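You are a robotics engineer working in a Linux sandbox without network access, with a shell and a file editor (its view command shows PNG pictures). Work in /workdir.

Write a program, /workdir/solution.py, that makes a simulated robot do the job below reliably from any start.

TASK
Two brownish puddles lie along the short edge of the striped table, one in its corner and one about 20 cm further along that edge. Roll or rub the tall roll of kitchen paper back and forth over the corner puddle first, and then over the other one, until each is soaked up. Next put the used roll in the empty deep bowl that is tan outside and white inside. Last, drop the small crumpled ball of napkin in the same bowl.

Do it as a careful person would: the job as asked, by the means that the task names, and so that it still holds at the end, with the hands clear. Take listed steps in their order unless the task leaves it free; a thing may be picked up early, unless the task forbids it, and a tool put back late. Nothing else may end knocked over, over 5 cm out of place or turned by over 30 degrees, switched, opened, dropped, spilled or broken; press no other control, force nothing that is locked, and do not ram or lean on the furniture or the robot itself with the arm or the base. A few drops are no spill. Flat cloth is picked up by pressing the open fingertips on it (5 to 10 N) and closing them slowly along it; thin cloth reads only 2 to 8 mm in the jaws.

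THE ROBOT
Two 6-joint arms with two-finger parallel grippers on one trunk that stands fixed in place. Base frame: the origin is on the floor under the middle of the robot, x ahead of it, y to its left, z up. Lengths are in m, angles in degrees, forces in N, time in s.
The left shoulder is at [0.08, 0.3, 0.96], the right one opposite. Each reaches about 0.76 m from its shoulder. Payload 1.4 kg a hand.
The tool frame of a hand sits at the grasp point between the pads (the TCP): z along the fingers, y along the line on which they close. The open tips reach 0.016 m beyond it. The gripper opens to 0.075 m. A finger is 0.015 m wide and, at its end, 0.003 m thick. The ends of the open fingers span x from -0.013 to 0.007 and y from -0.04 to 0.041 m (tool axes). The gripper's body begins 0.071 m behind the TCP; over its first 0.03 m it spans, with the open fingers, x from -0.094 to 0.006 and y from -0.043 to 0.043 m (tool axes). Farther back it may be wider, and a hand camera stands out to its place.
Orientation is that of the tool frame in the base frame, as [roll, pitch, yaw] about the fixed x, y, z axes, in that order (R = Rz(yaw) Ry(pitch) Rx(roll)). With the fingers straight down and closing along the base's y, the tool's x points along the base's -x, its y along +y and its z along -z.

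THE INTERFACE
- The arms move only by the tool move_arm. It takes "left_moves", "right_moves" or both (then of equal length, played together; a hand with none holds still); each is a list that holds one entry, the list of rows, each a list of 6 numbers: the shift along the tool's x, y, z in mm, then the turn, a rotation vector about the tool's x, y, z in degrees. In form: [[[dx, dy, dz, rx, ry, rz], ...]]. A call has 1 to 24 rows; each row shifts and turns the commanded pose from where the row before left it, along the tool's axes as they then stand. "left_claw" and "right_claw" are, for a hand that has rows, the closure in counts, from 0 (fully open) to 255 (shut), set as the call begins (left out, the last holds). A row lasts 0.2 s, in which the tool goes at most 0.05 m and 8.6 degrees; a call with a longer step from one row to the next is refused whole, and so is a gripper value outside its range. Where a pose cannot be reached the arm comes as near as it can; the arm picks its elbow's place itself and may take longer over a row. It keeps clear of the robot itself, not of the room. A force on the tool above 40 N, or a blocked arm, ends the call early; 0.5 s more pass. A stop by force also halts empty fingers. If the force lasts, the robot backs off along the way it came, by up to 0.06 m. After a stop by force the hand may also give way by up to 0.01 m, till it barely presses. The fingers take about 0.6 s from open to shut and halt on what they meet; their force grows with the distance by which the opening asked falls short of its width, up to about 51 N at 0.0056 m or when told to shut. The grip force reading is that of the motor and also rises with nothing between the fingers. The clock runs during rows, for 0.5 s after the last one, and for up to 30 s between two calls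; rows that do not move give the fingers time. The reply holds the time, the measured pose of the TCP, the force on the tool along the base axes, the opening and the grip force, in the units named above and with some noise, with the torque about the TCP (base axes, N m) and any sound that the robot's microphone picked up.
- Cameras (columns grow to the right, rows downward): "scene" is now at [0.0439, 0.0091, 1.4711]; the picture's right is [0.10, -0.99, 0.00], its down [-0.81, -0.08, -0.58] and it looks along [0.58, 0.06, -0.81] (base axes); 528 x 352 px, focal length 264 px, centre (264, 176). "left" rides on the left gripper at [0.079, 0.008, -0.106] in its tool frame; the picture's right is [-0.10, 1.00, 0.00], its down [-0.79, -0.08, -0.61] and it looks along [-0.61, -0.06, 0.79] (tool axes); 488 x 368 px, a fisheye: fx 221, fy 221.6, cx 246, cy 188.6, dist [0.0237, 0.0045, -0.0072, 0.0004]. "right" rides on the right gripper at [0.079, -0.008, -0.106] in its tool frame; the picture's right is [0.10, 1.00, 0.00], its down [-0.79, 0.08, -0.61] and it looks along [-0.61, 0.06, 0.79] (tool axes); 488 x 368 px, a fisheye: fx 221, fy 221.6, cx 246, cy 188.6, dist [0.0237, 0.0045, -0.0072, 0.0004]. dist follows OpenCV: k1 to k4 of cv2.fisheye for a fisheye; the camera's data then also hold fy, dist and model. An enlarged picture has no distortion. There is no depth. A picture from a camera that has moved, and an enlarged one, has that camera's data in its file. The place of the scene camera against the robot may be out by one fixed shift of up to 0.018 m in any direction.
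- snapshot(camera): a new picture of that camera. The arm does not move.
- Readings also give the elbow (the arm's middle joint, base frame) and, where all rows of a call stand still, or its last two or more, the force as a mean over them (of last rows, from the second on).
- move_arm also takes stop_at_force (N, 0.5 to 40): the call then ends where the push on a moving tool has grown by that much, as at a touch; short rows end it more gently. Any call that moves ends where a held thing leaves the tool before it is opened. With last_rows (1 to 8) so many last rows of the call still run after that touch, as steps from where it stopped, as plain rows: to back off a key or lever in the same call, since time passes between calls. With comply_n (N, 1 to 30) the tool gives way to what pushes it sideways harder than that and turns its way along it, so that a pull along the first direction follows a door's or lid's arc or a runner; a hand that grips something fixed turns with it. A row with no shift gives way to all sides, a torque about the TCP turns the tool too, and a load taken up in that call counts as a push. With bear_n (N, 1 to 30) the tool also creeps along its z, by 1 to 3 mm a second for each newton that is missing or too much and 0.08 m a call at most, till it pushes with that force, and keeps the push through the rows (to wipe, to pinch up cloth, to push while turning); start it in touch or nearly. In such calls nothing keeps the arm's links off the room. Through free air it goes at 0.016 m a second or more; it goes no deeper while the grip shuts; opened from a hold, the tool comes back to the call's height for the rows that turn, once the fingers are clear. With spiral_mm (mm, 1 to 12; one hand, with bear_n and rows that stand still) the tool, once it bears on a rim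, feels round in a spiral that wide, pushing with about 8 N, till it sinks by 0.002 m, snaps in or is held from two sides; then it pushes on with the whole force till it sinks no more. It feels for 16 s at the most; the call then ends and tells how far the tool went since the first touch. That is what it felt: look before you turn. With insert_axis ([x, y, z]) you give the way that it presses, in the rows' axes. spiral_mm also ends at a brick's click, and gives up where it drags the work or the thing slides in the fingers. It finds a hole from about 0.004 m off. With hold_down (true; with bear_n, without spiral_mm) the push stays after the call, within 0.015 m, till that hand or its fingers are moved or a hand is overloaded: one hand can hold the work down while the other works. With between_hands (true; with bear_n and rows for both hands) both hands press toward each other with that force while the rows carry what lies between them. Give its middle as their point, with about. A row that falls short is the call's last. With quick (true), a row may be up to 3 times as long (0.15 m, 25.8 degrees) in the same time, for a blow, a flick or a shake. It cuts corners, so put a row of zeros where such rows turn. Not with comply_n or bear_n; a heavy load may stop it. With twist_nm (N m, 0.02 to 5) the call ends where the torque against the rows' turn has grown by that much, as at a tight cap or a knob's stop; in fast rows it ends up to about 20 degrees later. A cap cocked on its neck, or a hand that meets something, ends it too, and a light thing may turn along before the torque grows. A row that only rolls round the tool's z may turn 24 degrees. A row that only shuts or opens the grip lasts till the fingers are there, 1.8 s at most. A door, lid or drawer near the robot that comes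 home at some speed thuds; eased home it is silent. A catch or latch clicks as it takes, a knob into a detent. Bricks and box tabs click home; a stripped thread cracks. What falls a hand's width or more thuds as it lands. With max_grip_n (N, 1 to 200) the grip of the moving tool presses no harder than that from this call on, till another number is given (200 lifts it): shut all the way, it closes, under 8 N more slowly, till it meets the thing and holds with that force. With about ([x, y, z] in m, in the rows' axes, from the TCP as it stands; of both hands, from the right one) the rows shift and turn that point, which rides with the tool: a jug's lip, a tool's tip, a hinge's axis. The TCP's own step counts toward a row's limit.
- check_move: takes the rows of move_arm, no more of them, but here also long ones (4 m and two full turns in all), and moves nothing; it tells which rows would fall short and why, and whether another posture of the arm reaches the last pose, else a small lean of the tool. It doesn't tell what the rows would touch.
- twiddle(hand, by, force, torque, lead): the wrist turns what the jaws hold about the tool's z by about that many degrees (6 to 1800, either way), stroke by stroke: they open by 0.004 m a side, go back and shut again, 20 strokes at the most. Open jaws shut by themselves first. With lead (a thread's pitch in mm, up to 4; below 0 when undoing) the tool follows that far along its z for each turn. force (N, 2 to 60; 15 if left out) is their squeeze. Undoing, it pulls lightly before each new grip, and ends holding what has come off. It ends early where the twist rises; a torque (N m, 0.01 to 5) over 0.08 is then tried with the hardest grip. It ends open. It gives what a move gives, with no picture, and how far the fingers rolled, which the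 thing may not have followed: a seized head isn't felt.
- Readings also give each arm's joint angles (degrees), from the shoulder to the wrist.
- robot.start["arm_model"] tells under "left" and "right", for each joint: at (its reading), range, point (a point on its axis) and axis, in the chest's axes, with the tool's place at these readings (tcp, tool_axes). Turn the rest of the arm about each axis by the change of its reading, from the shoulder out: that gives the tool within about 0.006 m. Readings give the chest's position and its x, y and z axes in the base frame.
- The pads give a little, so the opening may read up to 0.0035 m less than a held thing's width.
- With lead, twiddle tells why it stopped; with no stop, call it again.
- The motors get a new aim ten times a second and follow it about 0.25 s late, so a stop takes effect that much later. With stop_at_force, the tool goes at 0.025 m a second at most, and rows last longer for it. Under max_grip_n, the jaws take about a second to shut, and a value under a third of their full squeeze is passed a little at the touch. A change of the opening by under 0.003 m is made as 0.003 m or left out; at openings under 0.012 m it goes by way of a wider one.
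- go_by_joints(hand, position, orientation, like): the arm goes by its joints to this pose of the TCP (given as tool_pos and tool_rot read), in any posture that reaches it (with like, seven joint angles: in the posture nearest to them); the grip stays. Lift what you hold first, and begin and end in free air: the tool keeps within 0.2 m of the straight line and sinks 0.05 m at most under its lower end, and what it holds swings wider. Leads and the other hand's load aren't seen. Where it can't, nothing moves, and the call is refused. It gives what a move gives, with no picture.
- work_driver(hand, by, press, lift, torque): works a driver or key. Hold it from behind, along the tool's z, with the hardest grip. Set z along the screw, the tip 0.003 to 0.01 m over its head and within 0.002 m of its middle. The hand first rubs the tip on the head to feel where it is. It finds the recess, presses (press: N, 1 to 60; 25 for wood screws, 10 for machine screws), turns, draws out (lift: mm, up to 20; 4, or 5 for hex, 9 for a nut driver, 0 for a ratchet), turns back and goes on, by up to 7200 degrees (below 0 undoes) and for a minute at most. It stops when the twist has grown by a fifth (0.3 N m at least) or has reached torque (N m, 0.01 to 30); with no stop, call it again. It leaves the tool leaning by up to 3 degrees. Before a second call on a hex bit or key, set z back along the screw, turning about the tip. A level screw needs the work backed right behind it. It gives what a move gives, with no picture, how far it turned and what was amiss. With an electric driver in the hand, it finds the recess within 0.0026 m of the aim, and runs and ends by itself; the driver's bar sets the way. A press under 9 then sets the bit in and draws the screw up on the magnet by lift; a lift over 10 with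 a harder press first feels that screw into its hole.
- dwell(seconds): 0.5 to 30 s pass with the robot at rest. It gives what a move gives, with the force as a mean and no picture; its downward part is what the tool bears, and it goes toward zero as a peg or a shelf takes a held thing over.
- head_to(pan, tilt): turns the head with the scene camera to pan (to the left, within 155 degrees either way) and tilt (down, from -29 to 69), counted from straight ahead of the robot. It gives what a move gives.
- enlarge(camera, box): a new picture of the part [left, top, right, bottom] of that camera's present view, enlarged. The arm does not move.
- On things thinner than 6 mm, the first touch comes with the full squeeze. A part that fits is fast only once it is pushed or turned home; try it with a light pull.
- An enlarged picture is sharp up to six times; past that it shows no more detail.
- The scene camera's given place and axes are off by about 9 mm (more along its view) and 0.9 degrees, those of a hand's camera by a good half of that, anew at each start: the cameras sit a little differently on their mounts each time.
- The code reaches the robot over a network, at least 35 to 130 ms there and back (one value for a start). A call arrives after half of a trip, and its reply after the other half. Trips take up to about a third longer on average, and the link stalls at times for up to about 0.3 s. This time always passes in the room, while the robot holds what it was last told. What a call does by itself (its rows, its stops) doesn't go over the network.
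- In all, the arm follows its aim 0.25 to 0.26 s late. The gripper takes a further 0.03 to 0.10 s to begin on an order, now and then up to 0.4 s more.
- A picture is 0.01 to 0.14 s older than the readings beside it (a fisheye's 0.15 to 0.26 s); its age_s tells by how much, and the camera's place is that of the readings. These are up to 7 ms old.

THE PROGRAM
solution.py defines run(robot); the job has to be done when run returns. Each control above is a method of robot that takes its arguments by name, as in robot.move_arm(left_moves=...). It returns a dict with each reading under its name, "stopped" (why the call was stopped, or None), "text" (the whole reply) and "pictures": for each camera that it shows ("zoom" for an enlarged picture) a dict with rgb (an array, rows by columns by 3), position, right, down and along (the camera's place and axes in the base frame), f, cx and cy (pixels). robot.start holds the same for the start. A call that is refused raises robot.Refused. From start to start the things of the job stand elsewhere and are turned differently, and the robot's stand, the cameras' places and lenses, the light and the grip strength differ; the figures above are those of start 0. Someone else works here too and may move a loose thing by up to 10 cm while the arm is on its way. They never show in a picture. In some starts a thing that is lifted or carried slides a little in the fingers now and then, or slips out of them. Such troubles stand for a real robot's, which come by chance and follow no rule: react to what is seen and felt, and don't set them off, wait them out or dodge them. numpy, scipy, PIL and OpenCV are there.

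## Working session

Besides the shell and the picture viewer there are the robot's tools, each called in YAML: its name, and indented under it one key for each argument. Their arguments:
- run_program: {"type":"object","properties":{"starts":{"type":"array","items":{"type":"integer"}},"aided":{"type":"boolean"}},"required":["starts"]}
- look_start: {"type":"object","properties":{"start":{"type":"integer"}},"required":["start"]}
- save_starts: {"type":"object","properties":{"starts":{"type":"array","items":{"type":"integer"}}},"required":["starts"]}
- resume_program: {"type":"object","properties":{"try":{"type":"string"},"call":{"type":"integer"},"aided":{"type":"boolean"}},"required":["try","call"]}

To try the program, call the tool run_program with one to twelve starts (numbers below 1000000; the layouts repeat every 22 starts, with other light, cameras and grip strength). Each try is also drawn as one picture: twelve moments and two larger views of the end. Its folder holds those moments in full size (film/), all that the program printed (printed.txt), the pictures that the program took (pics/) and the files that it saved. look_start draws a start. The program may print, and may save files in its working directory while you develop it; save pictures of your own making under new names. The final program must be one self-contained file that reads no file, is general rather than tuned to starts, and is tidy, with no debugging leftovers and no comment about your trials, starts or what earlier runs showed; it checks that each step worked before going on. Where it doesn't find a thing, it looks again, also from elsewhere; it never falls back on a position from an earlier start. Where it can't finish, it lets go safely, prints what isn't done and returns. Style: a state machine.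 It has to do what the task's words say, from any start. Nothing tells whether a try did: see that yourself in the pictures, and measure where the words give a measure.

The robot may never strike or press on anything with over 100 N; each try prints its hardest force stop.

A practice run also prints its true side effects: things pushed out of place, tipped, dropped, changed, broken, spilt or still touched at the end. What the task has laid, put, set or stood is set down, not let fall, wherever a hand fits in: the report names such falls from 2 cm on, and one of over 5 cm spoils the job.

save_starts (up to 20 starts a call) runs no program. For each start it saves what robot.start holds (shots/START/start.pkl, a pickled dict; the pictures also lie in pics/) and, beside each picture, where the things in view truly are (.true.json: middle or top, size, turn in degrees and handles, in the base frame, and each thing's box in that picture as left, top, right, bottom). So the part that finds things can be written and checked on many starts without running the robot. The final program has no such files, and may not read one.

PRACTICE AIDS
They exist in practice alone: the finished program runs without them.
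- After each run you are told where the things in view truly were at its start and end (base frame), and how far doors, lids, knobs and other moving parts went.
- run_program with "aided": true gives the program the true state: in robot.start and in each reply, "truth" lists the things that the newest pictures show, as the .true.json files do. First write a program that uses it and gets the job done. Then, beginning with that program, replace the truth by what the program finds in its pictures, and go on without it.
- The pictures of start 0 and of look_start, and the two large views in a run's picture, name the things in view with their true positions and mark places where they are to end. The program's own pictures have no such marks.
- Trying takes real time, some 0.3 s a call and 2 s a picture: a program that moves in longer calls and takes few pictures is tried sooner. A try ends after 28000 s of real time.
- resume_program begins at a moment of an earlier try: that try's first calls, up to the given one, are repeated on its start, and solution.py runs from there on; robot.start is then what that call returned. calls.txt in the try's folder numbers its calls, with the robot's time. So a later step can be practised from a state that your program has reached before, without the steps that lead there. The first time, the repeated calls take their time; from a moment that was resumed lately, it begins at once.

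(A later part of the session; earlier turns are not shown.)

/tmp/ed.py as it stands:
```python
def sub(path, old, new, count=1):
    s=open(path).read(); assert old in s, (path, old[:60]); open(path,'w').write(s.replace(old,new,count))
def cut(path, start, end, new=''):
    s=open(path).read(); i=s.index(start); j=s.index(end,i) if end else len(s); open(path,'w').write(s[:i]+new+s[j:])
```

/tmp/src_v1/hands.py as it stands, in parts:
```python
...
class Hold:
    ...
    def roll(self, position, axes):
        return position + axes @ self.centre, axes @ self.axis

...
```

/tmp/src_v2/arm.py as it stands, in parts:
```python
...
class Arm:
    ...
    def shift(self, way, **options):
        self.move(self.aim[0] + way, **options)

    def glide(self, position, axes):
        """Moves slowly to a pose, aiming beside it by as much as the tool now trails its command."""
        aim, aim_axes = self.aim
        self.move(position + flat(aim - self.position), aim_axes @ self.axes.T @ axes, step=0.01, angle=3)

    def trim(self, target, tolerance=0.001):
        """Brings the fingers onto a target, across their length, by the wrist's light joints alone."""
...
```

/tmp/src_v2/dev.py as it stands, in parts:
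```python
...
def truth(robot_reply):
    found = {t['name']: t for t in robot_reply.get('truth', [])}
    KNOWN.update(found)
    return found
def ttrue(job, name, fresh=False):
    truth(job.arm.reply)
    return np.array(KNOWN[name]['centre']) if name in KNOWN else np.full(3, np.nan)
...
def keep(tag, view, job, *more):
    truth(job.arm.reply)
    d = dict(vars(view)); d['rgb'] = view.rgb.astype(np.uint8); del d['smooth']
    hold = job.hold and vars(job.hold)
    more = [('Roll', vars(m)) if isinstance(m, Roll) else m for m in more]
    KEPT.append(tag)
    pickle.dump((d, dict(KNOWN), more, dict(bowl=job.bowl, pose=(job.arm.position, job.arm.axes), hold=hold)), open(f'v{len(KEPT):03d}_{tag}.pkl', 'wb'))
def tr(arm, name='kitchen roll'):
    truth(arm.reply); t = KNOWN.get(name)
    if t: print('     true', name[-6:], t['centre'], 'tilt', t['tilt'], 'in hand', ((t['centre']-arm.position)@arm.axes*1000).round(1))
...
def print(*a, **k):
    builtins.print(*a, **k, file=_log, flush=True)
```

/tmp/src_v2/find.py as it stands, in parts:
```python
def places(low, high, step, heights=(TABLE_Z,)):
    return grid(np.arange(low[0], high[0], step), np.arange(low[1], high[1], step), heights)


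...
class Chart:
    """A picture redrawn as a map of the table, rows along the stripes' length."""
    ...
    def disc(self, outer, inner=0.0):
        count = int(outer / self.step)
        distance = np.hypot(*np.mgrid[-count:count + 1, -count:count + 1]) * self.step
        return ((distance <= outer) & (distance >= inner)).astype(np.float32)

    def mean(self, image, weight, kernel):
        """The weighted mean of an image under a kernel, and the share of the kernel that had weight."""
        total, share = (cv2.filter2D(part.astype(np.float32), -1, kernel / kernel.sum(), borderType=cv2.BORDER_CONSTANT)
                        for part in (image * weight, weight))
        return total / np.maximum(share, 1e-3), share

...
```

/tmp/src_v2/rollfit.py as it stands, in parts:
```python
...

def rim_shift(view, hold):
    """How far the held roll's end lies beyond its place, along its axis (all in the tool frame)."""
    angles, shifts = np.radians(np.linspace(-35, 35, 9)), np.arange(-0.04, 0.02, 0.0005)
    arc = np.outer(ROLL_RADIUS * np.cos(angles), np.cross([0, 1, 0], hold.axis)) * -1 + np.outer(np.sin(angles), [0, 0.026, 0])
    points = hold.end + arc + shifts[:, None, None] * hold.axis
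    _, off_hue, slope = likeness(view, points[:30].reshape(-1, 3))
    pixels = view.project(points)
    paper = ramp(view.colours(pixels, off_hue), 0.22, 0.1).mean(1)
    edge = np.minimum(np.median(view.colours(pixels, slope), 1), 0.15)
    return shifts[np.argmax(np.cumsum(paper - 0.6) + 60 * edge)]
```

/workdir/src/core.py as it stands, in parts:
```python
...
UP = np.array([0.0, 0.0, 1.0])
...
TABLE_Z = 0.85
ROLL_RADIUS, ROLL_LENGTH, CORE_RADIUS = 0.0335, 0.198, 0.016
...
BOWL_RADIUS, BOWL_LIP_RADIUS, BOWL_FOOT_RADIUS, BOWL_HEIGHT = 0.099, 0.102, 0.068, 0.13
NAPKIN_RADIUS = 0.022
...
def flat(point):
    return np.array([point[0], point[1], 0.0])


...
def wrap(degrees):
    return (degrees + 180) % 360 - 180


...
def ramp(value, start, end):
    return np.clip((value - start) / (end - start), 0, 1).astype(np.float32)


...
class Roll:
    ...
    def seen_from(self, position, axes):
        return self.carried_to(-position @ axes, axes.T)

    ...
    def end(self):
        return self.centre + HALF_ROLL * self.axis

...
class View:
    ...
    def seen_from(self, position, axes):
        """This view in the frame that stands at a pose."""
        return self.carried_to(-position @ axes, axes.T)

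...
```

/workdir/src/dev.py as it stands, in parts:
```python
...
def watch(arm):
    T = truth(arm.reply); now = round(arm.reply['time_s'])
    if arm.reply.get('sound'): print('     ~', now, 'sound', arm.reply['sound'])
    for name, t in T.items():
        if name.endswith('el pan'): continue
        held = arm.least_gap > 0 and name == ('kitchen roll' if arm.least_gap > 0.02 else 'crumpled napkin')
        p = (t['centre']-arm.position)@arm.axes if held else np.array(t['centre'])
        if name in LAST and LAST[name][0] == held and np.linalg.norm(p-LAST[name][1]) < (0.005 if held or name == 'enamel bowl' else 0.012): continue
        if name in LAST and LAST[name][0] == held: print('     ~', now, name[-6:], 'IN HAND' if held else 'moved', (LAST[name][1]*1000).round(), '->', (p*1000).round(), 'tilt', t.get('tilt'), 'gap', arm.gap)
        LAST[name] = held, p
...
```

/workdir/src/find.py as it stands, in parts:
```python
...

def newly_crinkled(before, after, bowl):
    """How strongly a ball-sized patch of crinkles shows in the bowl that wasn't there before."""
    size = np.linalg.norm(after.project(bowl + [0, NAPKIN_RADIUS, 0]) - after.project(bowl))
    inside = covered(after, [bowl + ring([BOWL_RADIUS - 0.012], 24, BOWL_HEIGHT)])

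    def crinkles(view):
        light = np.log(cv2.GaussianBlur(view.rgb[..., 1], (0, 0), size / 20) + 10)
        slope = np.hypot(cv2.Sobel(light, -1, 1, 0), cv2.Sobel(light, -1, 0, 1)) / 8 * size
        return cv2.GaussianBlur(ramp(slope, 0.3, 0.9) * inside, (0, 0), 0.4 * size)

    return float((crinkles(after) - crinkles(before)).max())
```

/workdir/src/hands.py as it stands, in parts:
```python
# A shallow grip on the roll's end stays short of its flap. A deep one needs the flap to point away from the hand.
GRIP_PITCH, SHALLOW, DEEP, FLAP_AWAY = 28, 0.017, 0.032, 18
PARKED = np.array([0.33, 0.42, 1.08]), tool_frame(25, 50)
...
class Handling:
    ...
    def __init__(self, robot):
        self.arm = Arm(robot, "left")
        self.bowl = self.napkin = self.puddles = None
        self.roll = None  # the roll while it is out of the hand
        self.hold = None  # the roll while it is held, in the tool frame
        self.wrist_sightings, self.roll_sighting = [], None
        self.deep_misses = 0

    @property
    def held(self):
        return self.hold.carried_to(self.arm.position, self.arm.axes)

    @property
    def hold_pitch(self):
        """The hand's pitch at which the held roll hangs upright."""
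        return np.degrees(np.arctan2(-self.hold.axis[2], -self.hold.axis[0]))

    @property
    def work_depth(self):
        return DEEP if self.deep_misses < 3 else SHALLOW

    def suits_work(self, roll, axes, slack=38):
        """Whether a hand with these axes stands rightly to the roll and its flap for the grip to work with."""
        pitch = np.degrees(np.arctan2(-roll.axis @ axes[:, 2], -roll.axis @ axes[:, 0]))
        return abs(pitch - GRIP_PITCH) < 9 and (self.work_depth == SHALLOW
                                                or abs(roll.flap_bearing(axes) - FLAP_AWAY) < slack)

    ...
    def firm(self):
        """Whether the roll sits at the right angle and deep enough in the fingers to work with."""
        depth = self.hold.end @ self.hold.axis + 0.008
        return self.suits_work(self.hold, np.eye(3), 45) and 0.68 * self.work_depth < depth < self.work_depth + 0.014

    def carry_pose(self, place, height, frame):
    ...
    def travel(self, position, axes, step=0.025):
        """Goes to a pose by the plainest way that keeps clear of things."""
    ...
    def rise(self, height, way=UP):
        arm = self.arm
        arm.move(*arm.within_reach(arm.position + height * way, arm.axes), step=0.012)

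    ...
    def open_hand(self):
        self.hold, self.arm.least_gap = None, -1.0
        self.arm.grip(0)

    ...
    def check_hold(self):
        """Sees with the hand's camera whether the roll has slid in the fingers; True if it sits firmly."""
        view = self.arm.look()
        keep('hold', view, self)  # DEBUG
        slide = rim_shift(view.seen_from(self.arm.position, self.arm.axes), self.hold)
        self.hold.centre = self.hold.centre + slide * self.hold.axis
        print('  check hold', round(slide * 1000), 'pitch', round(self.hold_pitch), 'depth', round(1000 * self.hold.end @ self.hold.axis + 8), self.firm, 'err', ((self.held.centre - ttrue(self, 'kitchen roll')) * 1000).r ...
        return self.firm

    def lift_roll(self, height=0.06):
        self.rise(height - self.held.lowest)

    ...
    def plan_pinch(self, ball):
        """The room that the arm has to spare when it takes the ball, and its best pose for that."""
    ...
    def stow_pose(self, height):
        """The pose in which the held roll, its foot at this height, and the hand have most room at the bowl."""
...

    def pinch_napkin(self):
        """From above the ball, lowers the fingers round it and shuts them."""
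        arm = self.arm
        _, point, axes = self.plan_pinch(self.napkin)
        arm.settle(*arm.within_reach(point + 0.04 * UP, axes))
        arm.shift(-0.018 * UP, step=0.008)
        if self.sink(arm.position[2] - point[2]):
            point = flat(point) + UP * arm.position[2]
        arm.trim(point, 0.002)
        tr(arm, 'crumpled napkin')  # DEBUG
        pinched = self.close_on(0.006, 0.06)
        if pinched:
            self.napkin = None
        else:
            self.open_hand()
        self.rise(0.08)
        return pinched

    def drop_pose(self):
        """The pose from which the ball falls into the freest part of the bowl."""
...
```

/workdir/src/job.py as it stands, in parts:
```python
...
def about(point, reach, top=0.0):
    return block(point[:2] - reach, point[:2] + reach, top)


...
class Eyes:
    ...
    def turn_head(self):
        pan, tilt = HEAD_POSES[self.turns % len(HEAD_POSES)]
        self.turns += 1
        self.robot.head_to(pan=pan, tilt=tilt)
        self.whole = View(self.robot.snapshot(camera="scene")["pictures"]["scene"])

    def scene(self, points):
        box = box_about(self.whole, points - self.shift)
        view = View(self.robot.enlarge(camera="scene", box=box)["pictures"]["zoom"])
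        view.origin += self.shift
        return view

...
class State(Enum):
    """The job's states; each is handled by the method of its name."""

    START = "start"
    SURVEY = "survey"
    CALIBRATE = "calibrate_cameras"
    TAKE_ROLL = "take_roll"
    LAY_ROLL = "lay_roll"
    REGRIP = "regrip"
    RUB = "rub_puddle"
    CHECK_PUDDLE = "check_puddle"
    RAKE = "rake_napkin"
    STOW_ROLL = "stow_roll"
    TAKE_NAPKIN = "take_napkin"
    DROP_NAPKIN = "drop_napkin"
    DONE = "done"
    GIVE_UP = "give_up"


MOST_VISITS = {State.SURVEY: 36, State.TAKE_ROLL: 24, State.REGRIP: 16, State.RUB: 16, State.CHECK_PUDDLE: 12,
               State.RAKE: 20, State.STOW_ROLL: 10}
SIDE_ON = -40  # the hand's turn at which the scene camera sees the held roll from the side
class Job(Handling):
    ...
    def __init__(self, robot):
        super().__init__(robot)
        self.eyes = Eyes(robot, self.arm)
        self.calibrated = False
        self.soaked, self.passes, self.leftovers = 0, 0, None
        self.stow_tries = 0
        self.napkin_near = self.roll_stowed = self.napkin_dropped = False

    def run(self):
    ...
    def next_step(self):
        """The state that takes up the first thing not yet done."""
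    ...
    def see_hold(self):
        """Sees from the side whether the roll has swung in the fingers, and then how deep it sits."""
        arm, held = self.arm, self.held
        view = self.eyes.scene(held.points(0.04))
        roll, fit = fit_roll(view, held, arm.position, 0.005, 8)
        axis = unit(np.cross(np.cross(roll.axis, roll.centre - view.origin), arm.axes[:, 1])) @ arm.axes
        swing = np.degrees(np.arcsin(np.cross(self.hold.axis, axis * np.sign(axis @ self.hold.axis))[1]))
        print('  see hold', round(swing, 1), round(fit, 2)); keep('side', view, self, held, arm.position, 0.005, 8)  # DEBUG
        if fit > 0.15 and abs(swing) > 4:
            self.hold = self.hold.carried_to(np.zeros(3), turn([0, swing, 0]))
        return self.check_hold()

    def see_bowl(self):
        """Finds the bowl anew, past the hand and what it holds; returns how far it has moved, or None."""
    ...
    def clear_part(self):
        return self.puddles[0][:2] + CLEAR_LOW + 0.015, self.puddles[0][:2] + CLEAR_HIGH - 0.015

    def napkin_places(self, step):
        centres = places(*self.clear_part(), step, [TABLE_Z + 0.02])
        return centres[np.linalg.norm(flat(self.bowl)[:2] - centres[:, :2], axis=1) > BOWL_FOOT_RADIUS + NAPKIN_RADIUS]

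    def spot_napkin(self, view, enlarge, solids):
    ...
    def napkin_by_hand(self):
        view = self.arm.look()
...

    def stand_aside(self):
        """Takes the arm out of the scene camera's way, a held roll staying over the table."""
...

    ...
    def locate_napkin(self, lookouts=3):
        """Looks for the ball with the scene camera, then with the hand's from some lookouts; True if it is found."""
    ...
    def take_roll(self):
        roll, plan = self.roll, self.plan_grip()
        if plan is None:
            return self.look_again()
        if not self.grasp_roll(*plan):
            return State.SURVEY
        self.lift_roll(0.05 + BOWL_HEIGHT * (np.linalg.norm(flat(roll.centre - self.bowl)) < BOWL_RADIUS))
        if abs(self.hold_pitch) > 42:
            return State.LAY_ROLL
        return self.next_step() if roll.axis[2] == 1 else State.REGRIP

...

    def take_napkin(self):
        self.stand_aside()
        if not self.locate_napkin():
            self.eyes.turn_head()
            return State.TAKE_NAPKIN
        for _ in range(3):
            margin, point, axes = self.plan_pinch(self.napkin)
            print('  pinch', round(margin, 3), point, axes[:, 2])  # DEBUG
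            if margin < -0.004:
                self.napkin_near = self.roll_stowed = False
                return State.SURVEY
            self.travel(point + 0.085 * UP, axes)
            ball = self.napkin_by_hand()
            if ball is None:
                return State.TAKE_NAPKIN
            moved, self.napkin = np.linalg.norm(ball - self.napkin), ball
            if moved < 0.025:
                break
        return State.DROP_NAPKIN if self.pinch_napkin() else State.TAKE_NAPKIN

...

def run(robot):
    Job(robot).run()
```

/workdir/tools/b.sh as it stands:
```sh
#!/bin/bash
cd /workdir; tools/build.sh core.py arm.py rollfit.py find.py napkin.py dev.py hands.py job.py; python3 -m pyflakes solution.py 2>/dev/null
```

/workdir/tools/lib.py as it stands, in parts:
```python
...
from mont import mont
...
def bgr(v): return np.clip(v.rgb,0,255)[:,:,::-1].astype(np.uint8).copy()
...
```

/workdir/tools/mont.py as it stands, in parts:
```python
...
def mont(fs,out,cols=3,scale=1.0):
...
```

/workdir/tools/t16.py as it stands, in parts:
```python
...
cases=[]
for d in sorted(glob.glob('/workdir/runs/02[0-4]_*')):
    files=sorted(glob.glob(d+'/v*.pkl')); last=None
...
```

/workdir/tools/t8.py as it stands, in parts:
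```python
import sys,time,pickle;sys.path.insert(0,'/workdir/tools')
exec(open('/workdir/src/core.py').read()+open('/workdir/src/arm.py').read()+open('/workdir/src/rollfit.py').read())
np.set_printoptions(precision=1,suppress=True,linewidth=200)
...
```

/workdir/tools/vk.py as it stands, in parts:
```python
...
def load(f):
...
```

```bash
cd /workdir/tools && cat > t17.py <<'EOF'
from vk import *
R=pickle.load(open('/tmp/flaps.pkl','rb'))
R.sort(key=lambda r:r[1])
# picture: rows cases, columns bearing -180..180
ims=[]
for k in range(4):
    rows=[]
    for c,t,S in R:
        s=S[k] if k<3 else S.mean(0)
        s=np.roll(s,180); row=np.zeros((8,360,3),np.uint8)
        row[...,1]=np.clip(s*600,0,255); row[...,2]=np.clip(-s*600,0,255)
        row[2:6,int(t+180)%360-1:int(t+180)%360+2]=(255,255,255)
        rows.append(row)
    ims.append(np.pad(np.vstack(rows),((0,0),(0,6),(0,0)),constant_values=128))
cv2.imwrite('/workdir/view/m.png',np.hstack(ims))
def est(s,ws): return wrap(np.argmax(sum(w*gaussian_filter1d(s,k,mode='wrap') for k,w in ws)))
for ws in ([(4,1/4),(30,1/30)],[(4,1),(30,1)],[(4,1),(30,0.5)],[(4,1),(20,1)],[(4,1),(15,2)]):
    e=np.array([wrap(est(S.mean(0),ws)-t) for c,t,S in R]); e1=np.array([wrap(est(S[0],ws)-t) for c,t,S in R])
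    print(ws,'all',(abs(e)>45).sum(),np.median(abs(e)).round(),'scene',(abs(e1)>45).sum(),np.median(abs(e1)).round())
    print('  ',[(round(r[1]),round(x)) for r,x in zip(R,e) if abs(x)>20])
EOF
python3 t17.py
```

```text
[(4, 0.25), (30, 0.03333333333333333)] all 2 3.0 scene 11 8.0
   [(-6, 71), (7, -21), (7, -22), (7, -24), (17, 26), (29, 131), (31, -30), (37, -34), (38, -29), (39, -28), (42, -35), (43, -29), (44, -25), (47, -28), (54, -35), (123, 37)]
[(4, 1), (30, 1)] all 4 4.0 scene 10 10.0
   [(-162, 170), (-156, 166), (-92, 47), (-81, 28), (-6, 46), (7, -22), (31, -26), (37, -30), (38, -29), (39, -28), (42, -33), (43, -29), (44, -25), (47, -28), (54, -35), (123, 36)]
[(4, 1), (30, 0.5)] all 3 3.0 scene 10 8.0
   [(-162, 167), (-92, 47), (-6, 46), (7, -23), (31, -28), (37, -32), (38, -29), (39, -28), (42, -33), (43, -29), (44, -25), (47, -28), (54, -35), (123, 36)]
[(4, 1), (20, 1)] all 3 4.0 scene 11 10.0
   [(-162, 174), (-156, 170), (-92, 46), (-6, 43), (7, -22), (31, -22), (37, -26), (38, -26), (39, -26), (42, -29), (43, -28), (44, -24), (47, -26), (54, -33), (69, -26), (123, 36)]
[(4, 1), (15, 2)] all 3 5.0 scene 13 11.0
   [(-162, 176), (-156, 172), (-92, 45), (-6, 55), (7, -22), (37, -22), (38, -23), (39, -24), (42, -27), (43, -27), (44, -23), (47, -25), (54, -32), (69, -24), (123, 34)]
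```

View /workdir/view/m.png

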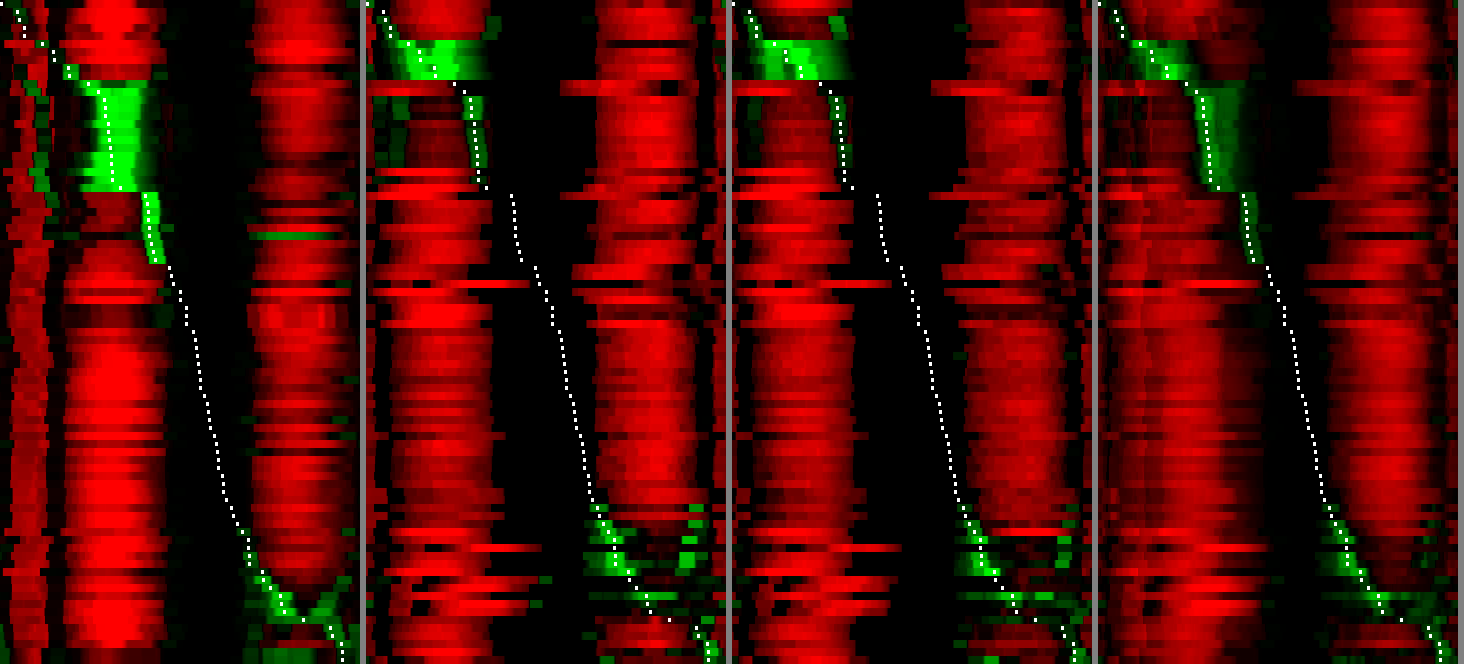

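```bash
cd /workdir && cp -r src /tmp/src_v3 && cat > /tmp/e1.py <<'EOF'
import sys; sys.path.insert(0,'/tmp')
from ed import *
R='/workdir/src/rollfit.py'; H='/workdir/src/hands.py'; J='/workdir/src/job.py'; F='/workdir/src/find.py'; D='/workdir/src/dev.py'; C='/workdir/src/core.py'
sub(R,'''def rim_shift(view, hold):
    """How far the held roll's end lies beyond its place, along its axis (all in the tool frame)."""
    angles, shifts = np.radians(np.linspace(-35, 35, 9)), np.arange(-0.04, 0.02, 0.0005)
    arc = np.outer(ROLL_RADIUS * np.cos(angles), np.cross([0, 1, 0], hold.axis)) * -1 + np.outer(np.sin(angles), [0, 0.026, 0])
''','''def rim_shift(view, hold, most):
    """How far, up to most, the held roll's end lies beyond its place along its axis (all in the tool frame)."""
    angles, shifts = np.radians(np.linspace(-35, 35, 9)), np.arange(-0.04, min(most, 0.02), 0.0005)
    arc = (np.outer(ROLL_RADIUS * np.cos(angles), np.cross(hold.axis, [0, 1, 0]))
           + np.outer(np.sin(angles), [0, 0.026, 0]))
''')
sub(H,'GRIP_PITCH, SHALLOW, DEEP, FLAP_AWAY = 28, 0.017, 0.032, 18','GRIP_PITCH, SHALLOW, DEEP, DEEPEST, FLAP_AWAY = 28, 0.017, 0.032, 0.042, 18')
sub(H,'''    @property
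    def work_depth(self):''','''    @property
    def hold_depth(self):
        """How far the fingers reach over the held roll's end."""
        return self.hold.end @ self.hold.axis + 0.008

    @property
    def work_depth(self):''')
sub(H,'''        depth = self.hold.end @ self.hold.axis + 0.008
        return self.suits_work(self.hold, np.eye(3), 45) and 0.68 * self.work_depth < depth < self.work_depth + 0.014
''','''        return (self.suits_work(self.hold, np.eye(3), 45)
                and 0.68 * self.work_depth < self.hold_depth < self.work_depth + 0.014)
''')
sub(H,'rim_shift(view.seen_from(self.arm.position, self.arm.axes), self.hold)','rim_shift(view.seen_from(self.arm.position, self.arm.axes), self.hold, DEEPEST - self.hold_depth)')
sub(H,'''    def pinch_napkin(self):''','''    def draw_out_of_bowl(self):
        self.arm.shift(0.015 * UP, step=0.008)
        for height in (0.04, 0.08, 0.12, 0.17):
            self.arm.glide(*self.stow_pose(height))

    def pinch_napkin(self):''')
sub(J,'''        self.lift_roll(0.05 + BOWL_HEIGHT * (np.linalg.norm(flat(roll.centre - self.bowl)) < BOWL_RADIUS))
''','''        if np.linalg.norm(flat(roll.centre - self.bowl)) < BOWL_RADIUS:
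            self.draw_out_of_bowl()
        else:
            self.lift_roll(0.05)
''')
sub(J,'fit > 0.15 and abs(swing) > 4:','fit > 0.15 and abs(swing) > 6.5:')
sub(J,'''        centres = places(*self.clear_part(), step, [TABLE_Z + 0.02])
        return centres[np.linalg.norm(flat(self.bowl)[:2] - centres[:, :2], axis=1) > BOWL_FOOT_RADIUS + NAPKIN_RADIUS]
''','''        low, high = self.clear_part()
        centres = places(low + [0, 2.5 * NAPKIN_RADIUS], high, step, [TABLE_Z + 0.02])
        return centres[np.linalg.norm((centres - self.bowl)[:, :2], axis=1) > BOWL_FOOT_RADIUS + NAPKIN_RADIUS]
''')
sub(J,'''    TAKE_NAPKIN = "take_napkin"
''','''    FETCH_ROLL = "fetch_roll"
    TAKE_NAPKIN = "take_napkin"
''')
sub(J,'State.STOW_ROLL: 10}','State.STOW_ROLL: 10, State.FETCH_ROLL: 2, State.TAKE_NAPKIN: 12}')
sub(J,'''        self.stow_tries = 0
''','''        self.stow_tries = self.pinch_tries = 0
        self.bowl_before = None  # a picture of the bowl without the ball
''')
cut(J,'    def take_napkin(self):','def run(robot)','''    def fetch_roll(self):
        """Goes back for the roll, to rake a ball that has come to lie out of reach."""
        self.napkin_near = self.roll_stowed = False
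        self.stow_tries = self.pinch_tries = 0
        return State.SURVEY

    def take_napkin(self):
        self.stand_aside()
        self.bowl_before = self.eyes.scene(about(self.bowl, 0.12, BOWL_HEIGHT))
        if not self.locate_napkin():
            self.eyes.turn_head()
            return State.TAKE_NAPKIN
        for _ in range(3):
            margin, point, axes = self.plan_pinch(self.napkin)
            print('  pinch', round(margin, 3), point, axes[:, 2])  # DEBUG
            if margin < (-0.012 if self.pinch_tries < 2 else 0):
                return State.FETCH_ROLL
            self.travel(point + 0.085 * UP, axes)
            ball = self.napkin_by_hand()
            if ball is None:
                return State.TAKE_NAPKIN
            moved, self.napkin = np.linalg.norm(ball - self.napkin), ball
            if moved < 0.025:
                break
        self.pinch_tries += 1
        return State.DROP_NAPKIN if self.pinch_napkin() else State.TAKE_NAPKIN

    def drop_napkin(self):
        """Lets the ball fall into the bowl beside the roll, and makes sure that it lies there."""
        for _ in range(3):
            pose = self.drop_pose()
            self.travel(*pose)
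            self.arm.trim(pose[0], 0.003)
            if (self.see_bowl() or 0) < 0.02:
                break
        print('  drop', self.arm.position - self.bowl); tr(self.arm, 'crumpled napkin')  # DEBUG
        self.open_hand()
        self.rise(0.04)
        self.travel(*PARKED)
        after = self.eyes.scene(about(self.bowl, 0.12, BOWL_HEIGHT))
        print('  changed', change_in_bowl(self.bowl_before, after, self.bowl), 'nap at', ttrue(self, 'crumpled napkin', True) - self.bowl); keep('before', self.bowl_before, self); keep('after', after, self)  # DEBUG
        self.napkin_dropped = change_in_bowl(self.bowl_before, after, self.bowl) > 0.5 or not self.locate_napkin(1)
        return self.next_step()


''')
cut(F,'def newly_crinkled',None,'''def change_in_bowl(before, after, bowl):
    """The largest share of a ball-sized patch in the bowl's mouth that differs between two pictures."""
    step = 0.0015
    mouth = [Chart(view, bowl[:2] - BOWL_RADIUS, bowl[:2] + BOWL_RADIUS, step, z=TABLE_Z + BOWL_HEIGHT)
             for view in (before, after)]
    inside = np.linalg.norm((mouth[0].points - bowl)[..., :2], axis=-1) < BOWL_RADIUS - 0.008
    change = (mouth[1].log - mouth[0].log).mean(2)
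    change = ramp(np.abs(change - np.median(change[inside])), 0.03, 0.08) * inside
    return float(mouth[0].mean(change, np.ones_like(change), mouth[0].disc(0.7 * NAPKIN_RADIUS))[0].max())
''')
sub(D,'''    T = truth(arm.reply); now = round(arm.reply['time_s'])
''','''    T = truth(arm.reply); now = round(arm.reply['time_s'])
    if now > 750: raise SystemExit('time cap')
''')
EOF
python3 /tmp/e1.py && tools/b.sh; cat tools/lib.py | head -40; cat tools/t14.py; cat tools/lay.py
```

```text
import sys,time,pickle,json,glob,os;sys.path.insert(0,'/workdir/tools')
from mont import mont
import numpy as np,cv2
def src(*names): return ''.join(open(f'/workdir/src/{n}.py').read() for n in names)
def pic(path):
    d=json.load(open(path[:-4]+'.json'));d['rgb']=cv2.imread(path)[:,:,::-1].copy();return d
def bgr(v): return np.clip(v.rgb,0,255)[:,:,::-1].astype(np.uint8).copy()
def dots(im,px,c=(0,255,0),r=1):
    for u in np.reshape(px,(-1,2)):
        if np.all(np.abs(u)<5000): cv2.circle(im,(int(u[0]*16),int(u[1]*16)),int(16*r),c,-1,cv2.LINE_AA,4)
    return im
np.set_printoptions(precision=2,suppress=True,linewidth=200)
from lay import *
import time
np.set_printoptions(precision=3,suppress=True,linewidth=200)
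for pitch,depth in ((28,32),(33,30),(36,30)):
    h,T=layout(11,pitch,depth); out.clear(); t=time.time(); h.plan_rake(); print(pitch,depth,out,time.time()-t)
for s in (10,11,7,1,17):
    h,T=layout(s,33,30); print('layout',s)
    for k in range(7):
        m=h.plan_pinch(h.napkin)[0]
        if m>0.008: break
        out.clear(); p=h.plan_rake(); print('   ',(h.napkin-h.bowl)[:2],round(np.linalg.norm((h.napkin-h.bowl)[:2]),3),round(m,3),out and out[0][1])
        if not p: break
        h.napkin=p[1]
import sys, os, pickle, json, builtins
os.chdir('/tmp'); sys.path.insert(0,'/workdir')
import solution as S
from solution import *
out=[]
S.print=lambda *a,**k: out.append(a)
print=builtins.print
class R: pass
def layout(s, pitch=28, depth=32, rel=18):
    r=R(); r.start=pickle.load(open(f'/workdir/shots/{s}/start.pkl','rb'))
    T={t['name']:t for t in (lambda j: j if isinstance(j,list) else j['things'])(json.load(open(f'/workdir/shots/{s}/pics/000_scene.true.json')))}
    h=Handling(r); h.bowl=flat(T['enamel bowl']['centre'])+UP*TABLE_Z
    h.puddles=[h.bowl+[-0.047,0.387,0],h.bowl+[-0.047,0.197,0]]
    for k in range(s%22,60,22):
        for c in ('scene','left','right'):
            f=f'/workdir/shots/{k}/pics/000_{c}.true.json'
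            if os.path.exists(f):
                for t in (lambda j: j if isinstance(j,list) else j['things'])(json.load(open(f))): T.setdefault(t['name'],t)
    h.napkin=np.array(T['crumpled napkin']['centre']) if 'crumpled napkin' in T else None
    axes=tool_frame(0,pitch); past=0.002
    lift=(0.007-past*np.sin(np.radians(pitch)))/np.cos(np.radians(pitch))-depth/1000
    roll=Roll(np.zeros(3),UP,level_way(rel)); h.hold=roll.seen_from(roll.end+[past,0,lift],axes)
    return h,T
if __name__=='__main__':
    for s in range(22):
        h,T=layout(s)
        if h.napkin is None: print(s,'?'); continue
        print(s,'bowl',h.bowl[:2],'ball rel',(h.napkin-h.bowl)[:2],'r %.3f'%np.linalg.norm((h.napkin-h.arm.base)[:2]),'margin %.3f'%h.plan_pinch(h.napkin)[0],'roll r %.2f'%np.linalg.norm((T['kitchen roll']['centre']-h.arm.base)[:2]))
```

```bash
cd /workdir && cat > /tmp/e2.py <<'EOF'
import sys; sys.path.insert(0,'/tmp')
from ed import *
J='/workdir/src/job.py'
sub(J,"self.bowl_before = None  # a picture of the bowl without the ball","self.bowl_before = None  # the bowl's place and a picture of it, from before the ball is taken")
sub(J,"self.bowl_before = self.eyes.scene(about(self.bowl, 0.12, BOWL_HEIGHT))","self.bowl_before = self.bowl, self.eyes.scene(about(self.bowl, 0.12, BOWL_HEIGHT))")
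cut(J,"        after = self.eyes.scene(about(self.bowl, 0.12","        return self.next_step()\n\n\ndef run","""        bowl, before = self.bowl_before
        after = self.eyes.scene(about(bowl, 0.12, BOWL_HEIGHT))
        print('  changed', change_in_bowl(before, after, bowl), 'nap at', ttrue(self, 'crumpled napkin', True) - self.bowl); keep('before', before, self); keep('after', after, self)  # DEBUG
        shows = np.linalg.norm(bowl - self.bowl) < 0.015 and change_in_bowl(before, after, bowl) > 0.5
        self.napkin_dropped = shows or not self.locate_napkin(1)
""")
EOF
python3 /tmp/e2.py && tools/b.sh; cd tools; cat > t18.py <<'EOF'
from vk import *
ims=[]
for d in sorted(glob.glob('/workdir/runs/02[0-4]_*')):
    files=sorted(glob.glob(d+'/v*.pkl')); st=[]
    for f in files:
        if f.endswith('_stowed.pkl'): st.append(f)
        if f.endswith('_after.pkl') and st:
            a,T,_,s=load(f); b=load(st[-1])[0]
            c=change_in_bowl(b,a,s['bowl'])
            print(d[-12:],round(c,2))
            im=bgr(a); cv2.putText(im,'%s %.2f'%(d[-11:],c),(3,24),0,0.9,(0,255,255),2); ims.append(im); break
mont(ims,'/workdir/view/m.png',5,0.55)
EOF
python3 t18.py
```

```text
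s/020_start1 0.96
020_start100 0.69
020_start101 0.94
020_start102 0.95
020_start104 0.96
/020_start21 0.99
s/020_start7 0.94
021_start103 0.89
021_start105 0.71
/021_start17 0.26
s/024_start0 1.0
s/024_start1 1.0
/024_start12 0.33
/024_start17 0.95
/024_start19 0.95
/024_start20 0.99
s/024_start4 1.0
s/024_start6 0.98
s/024_start8 0.89
s/024_start9 0.41
```

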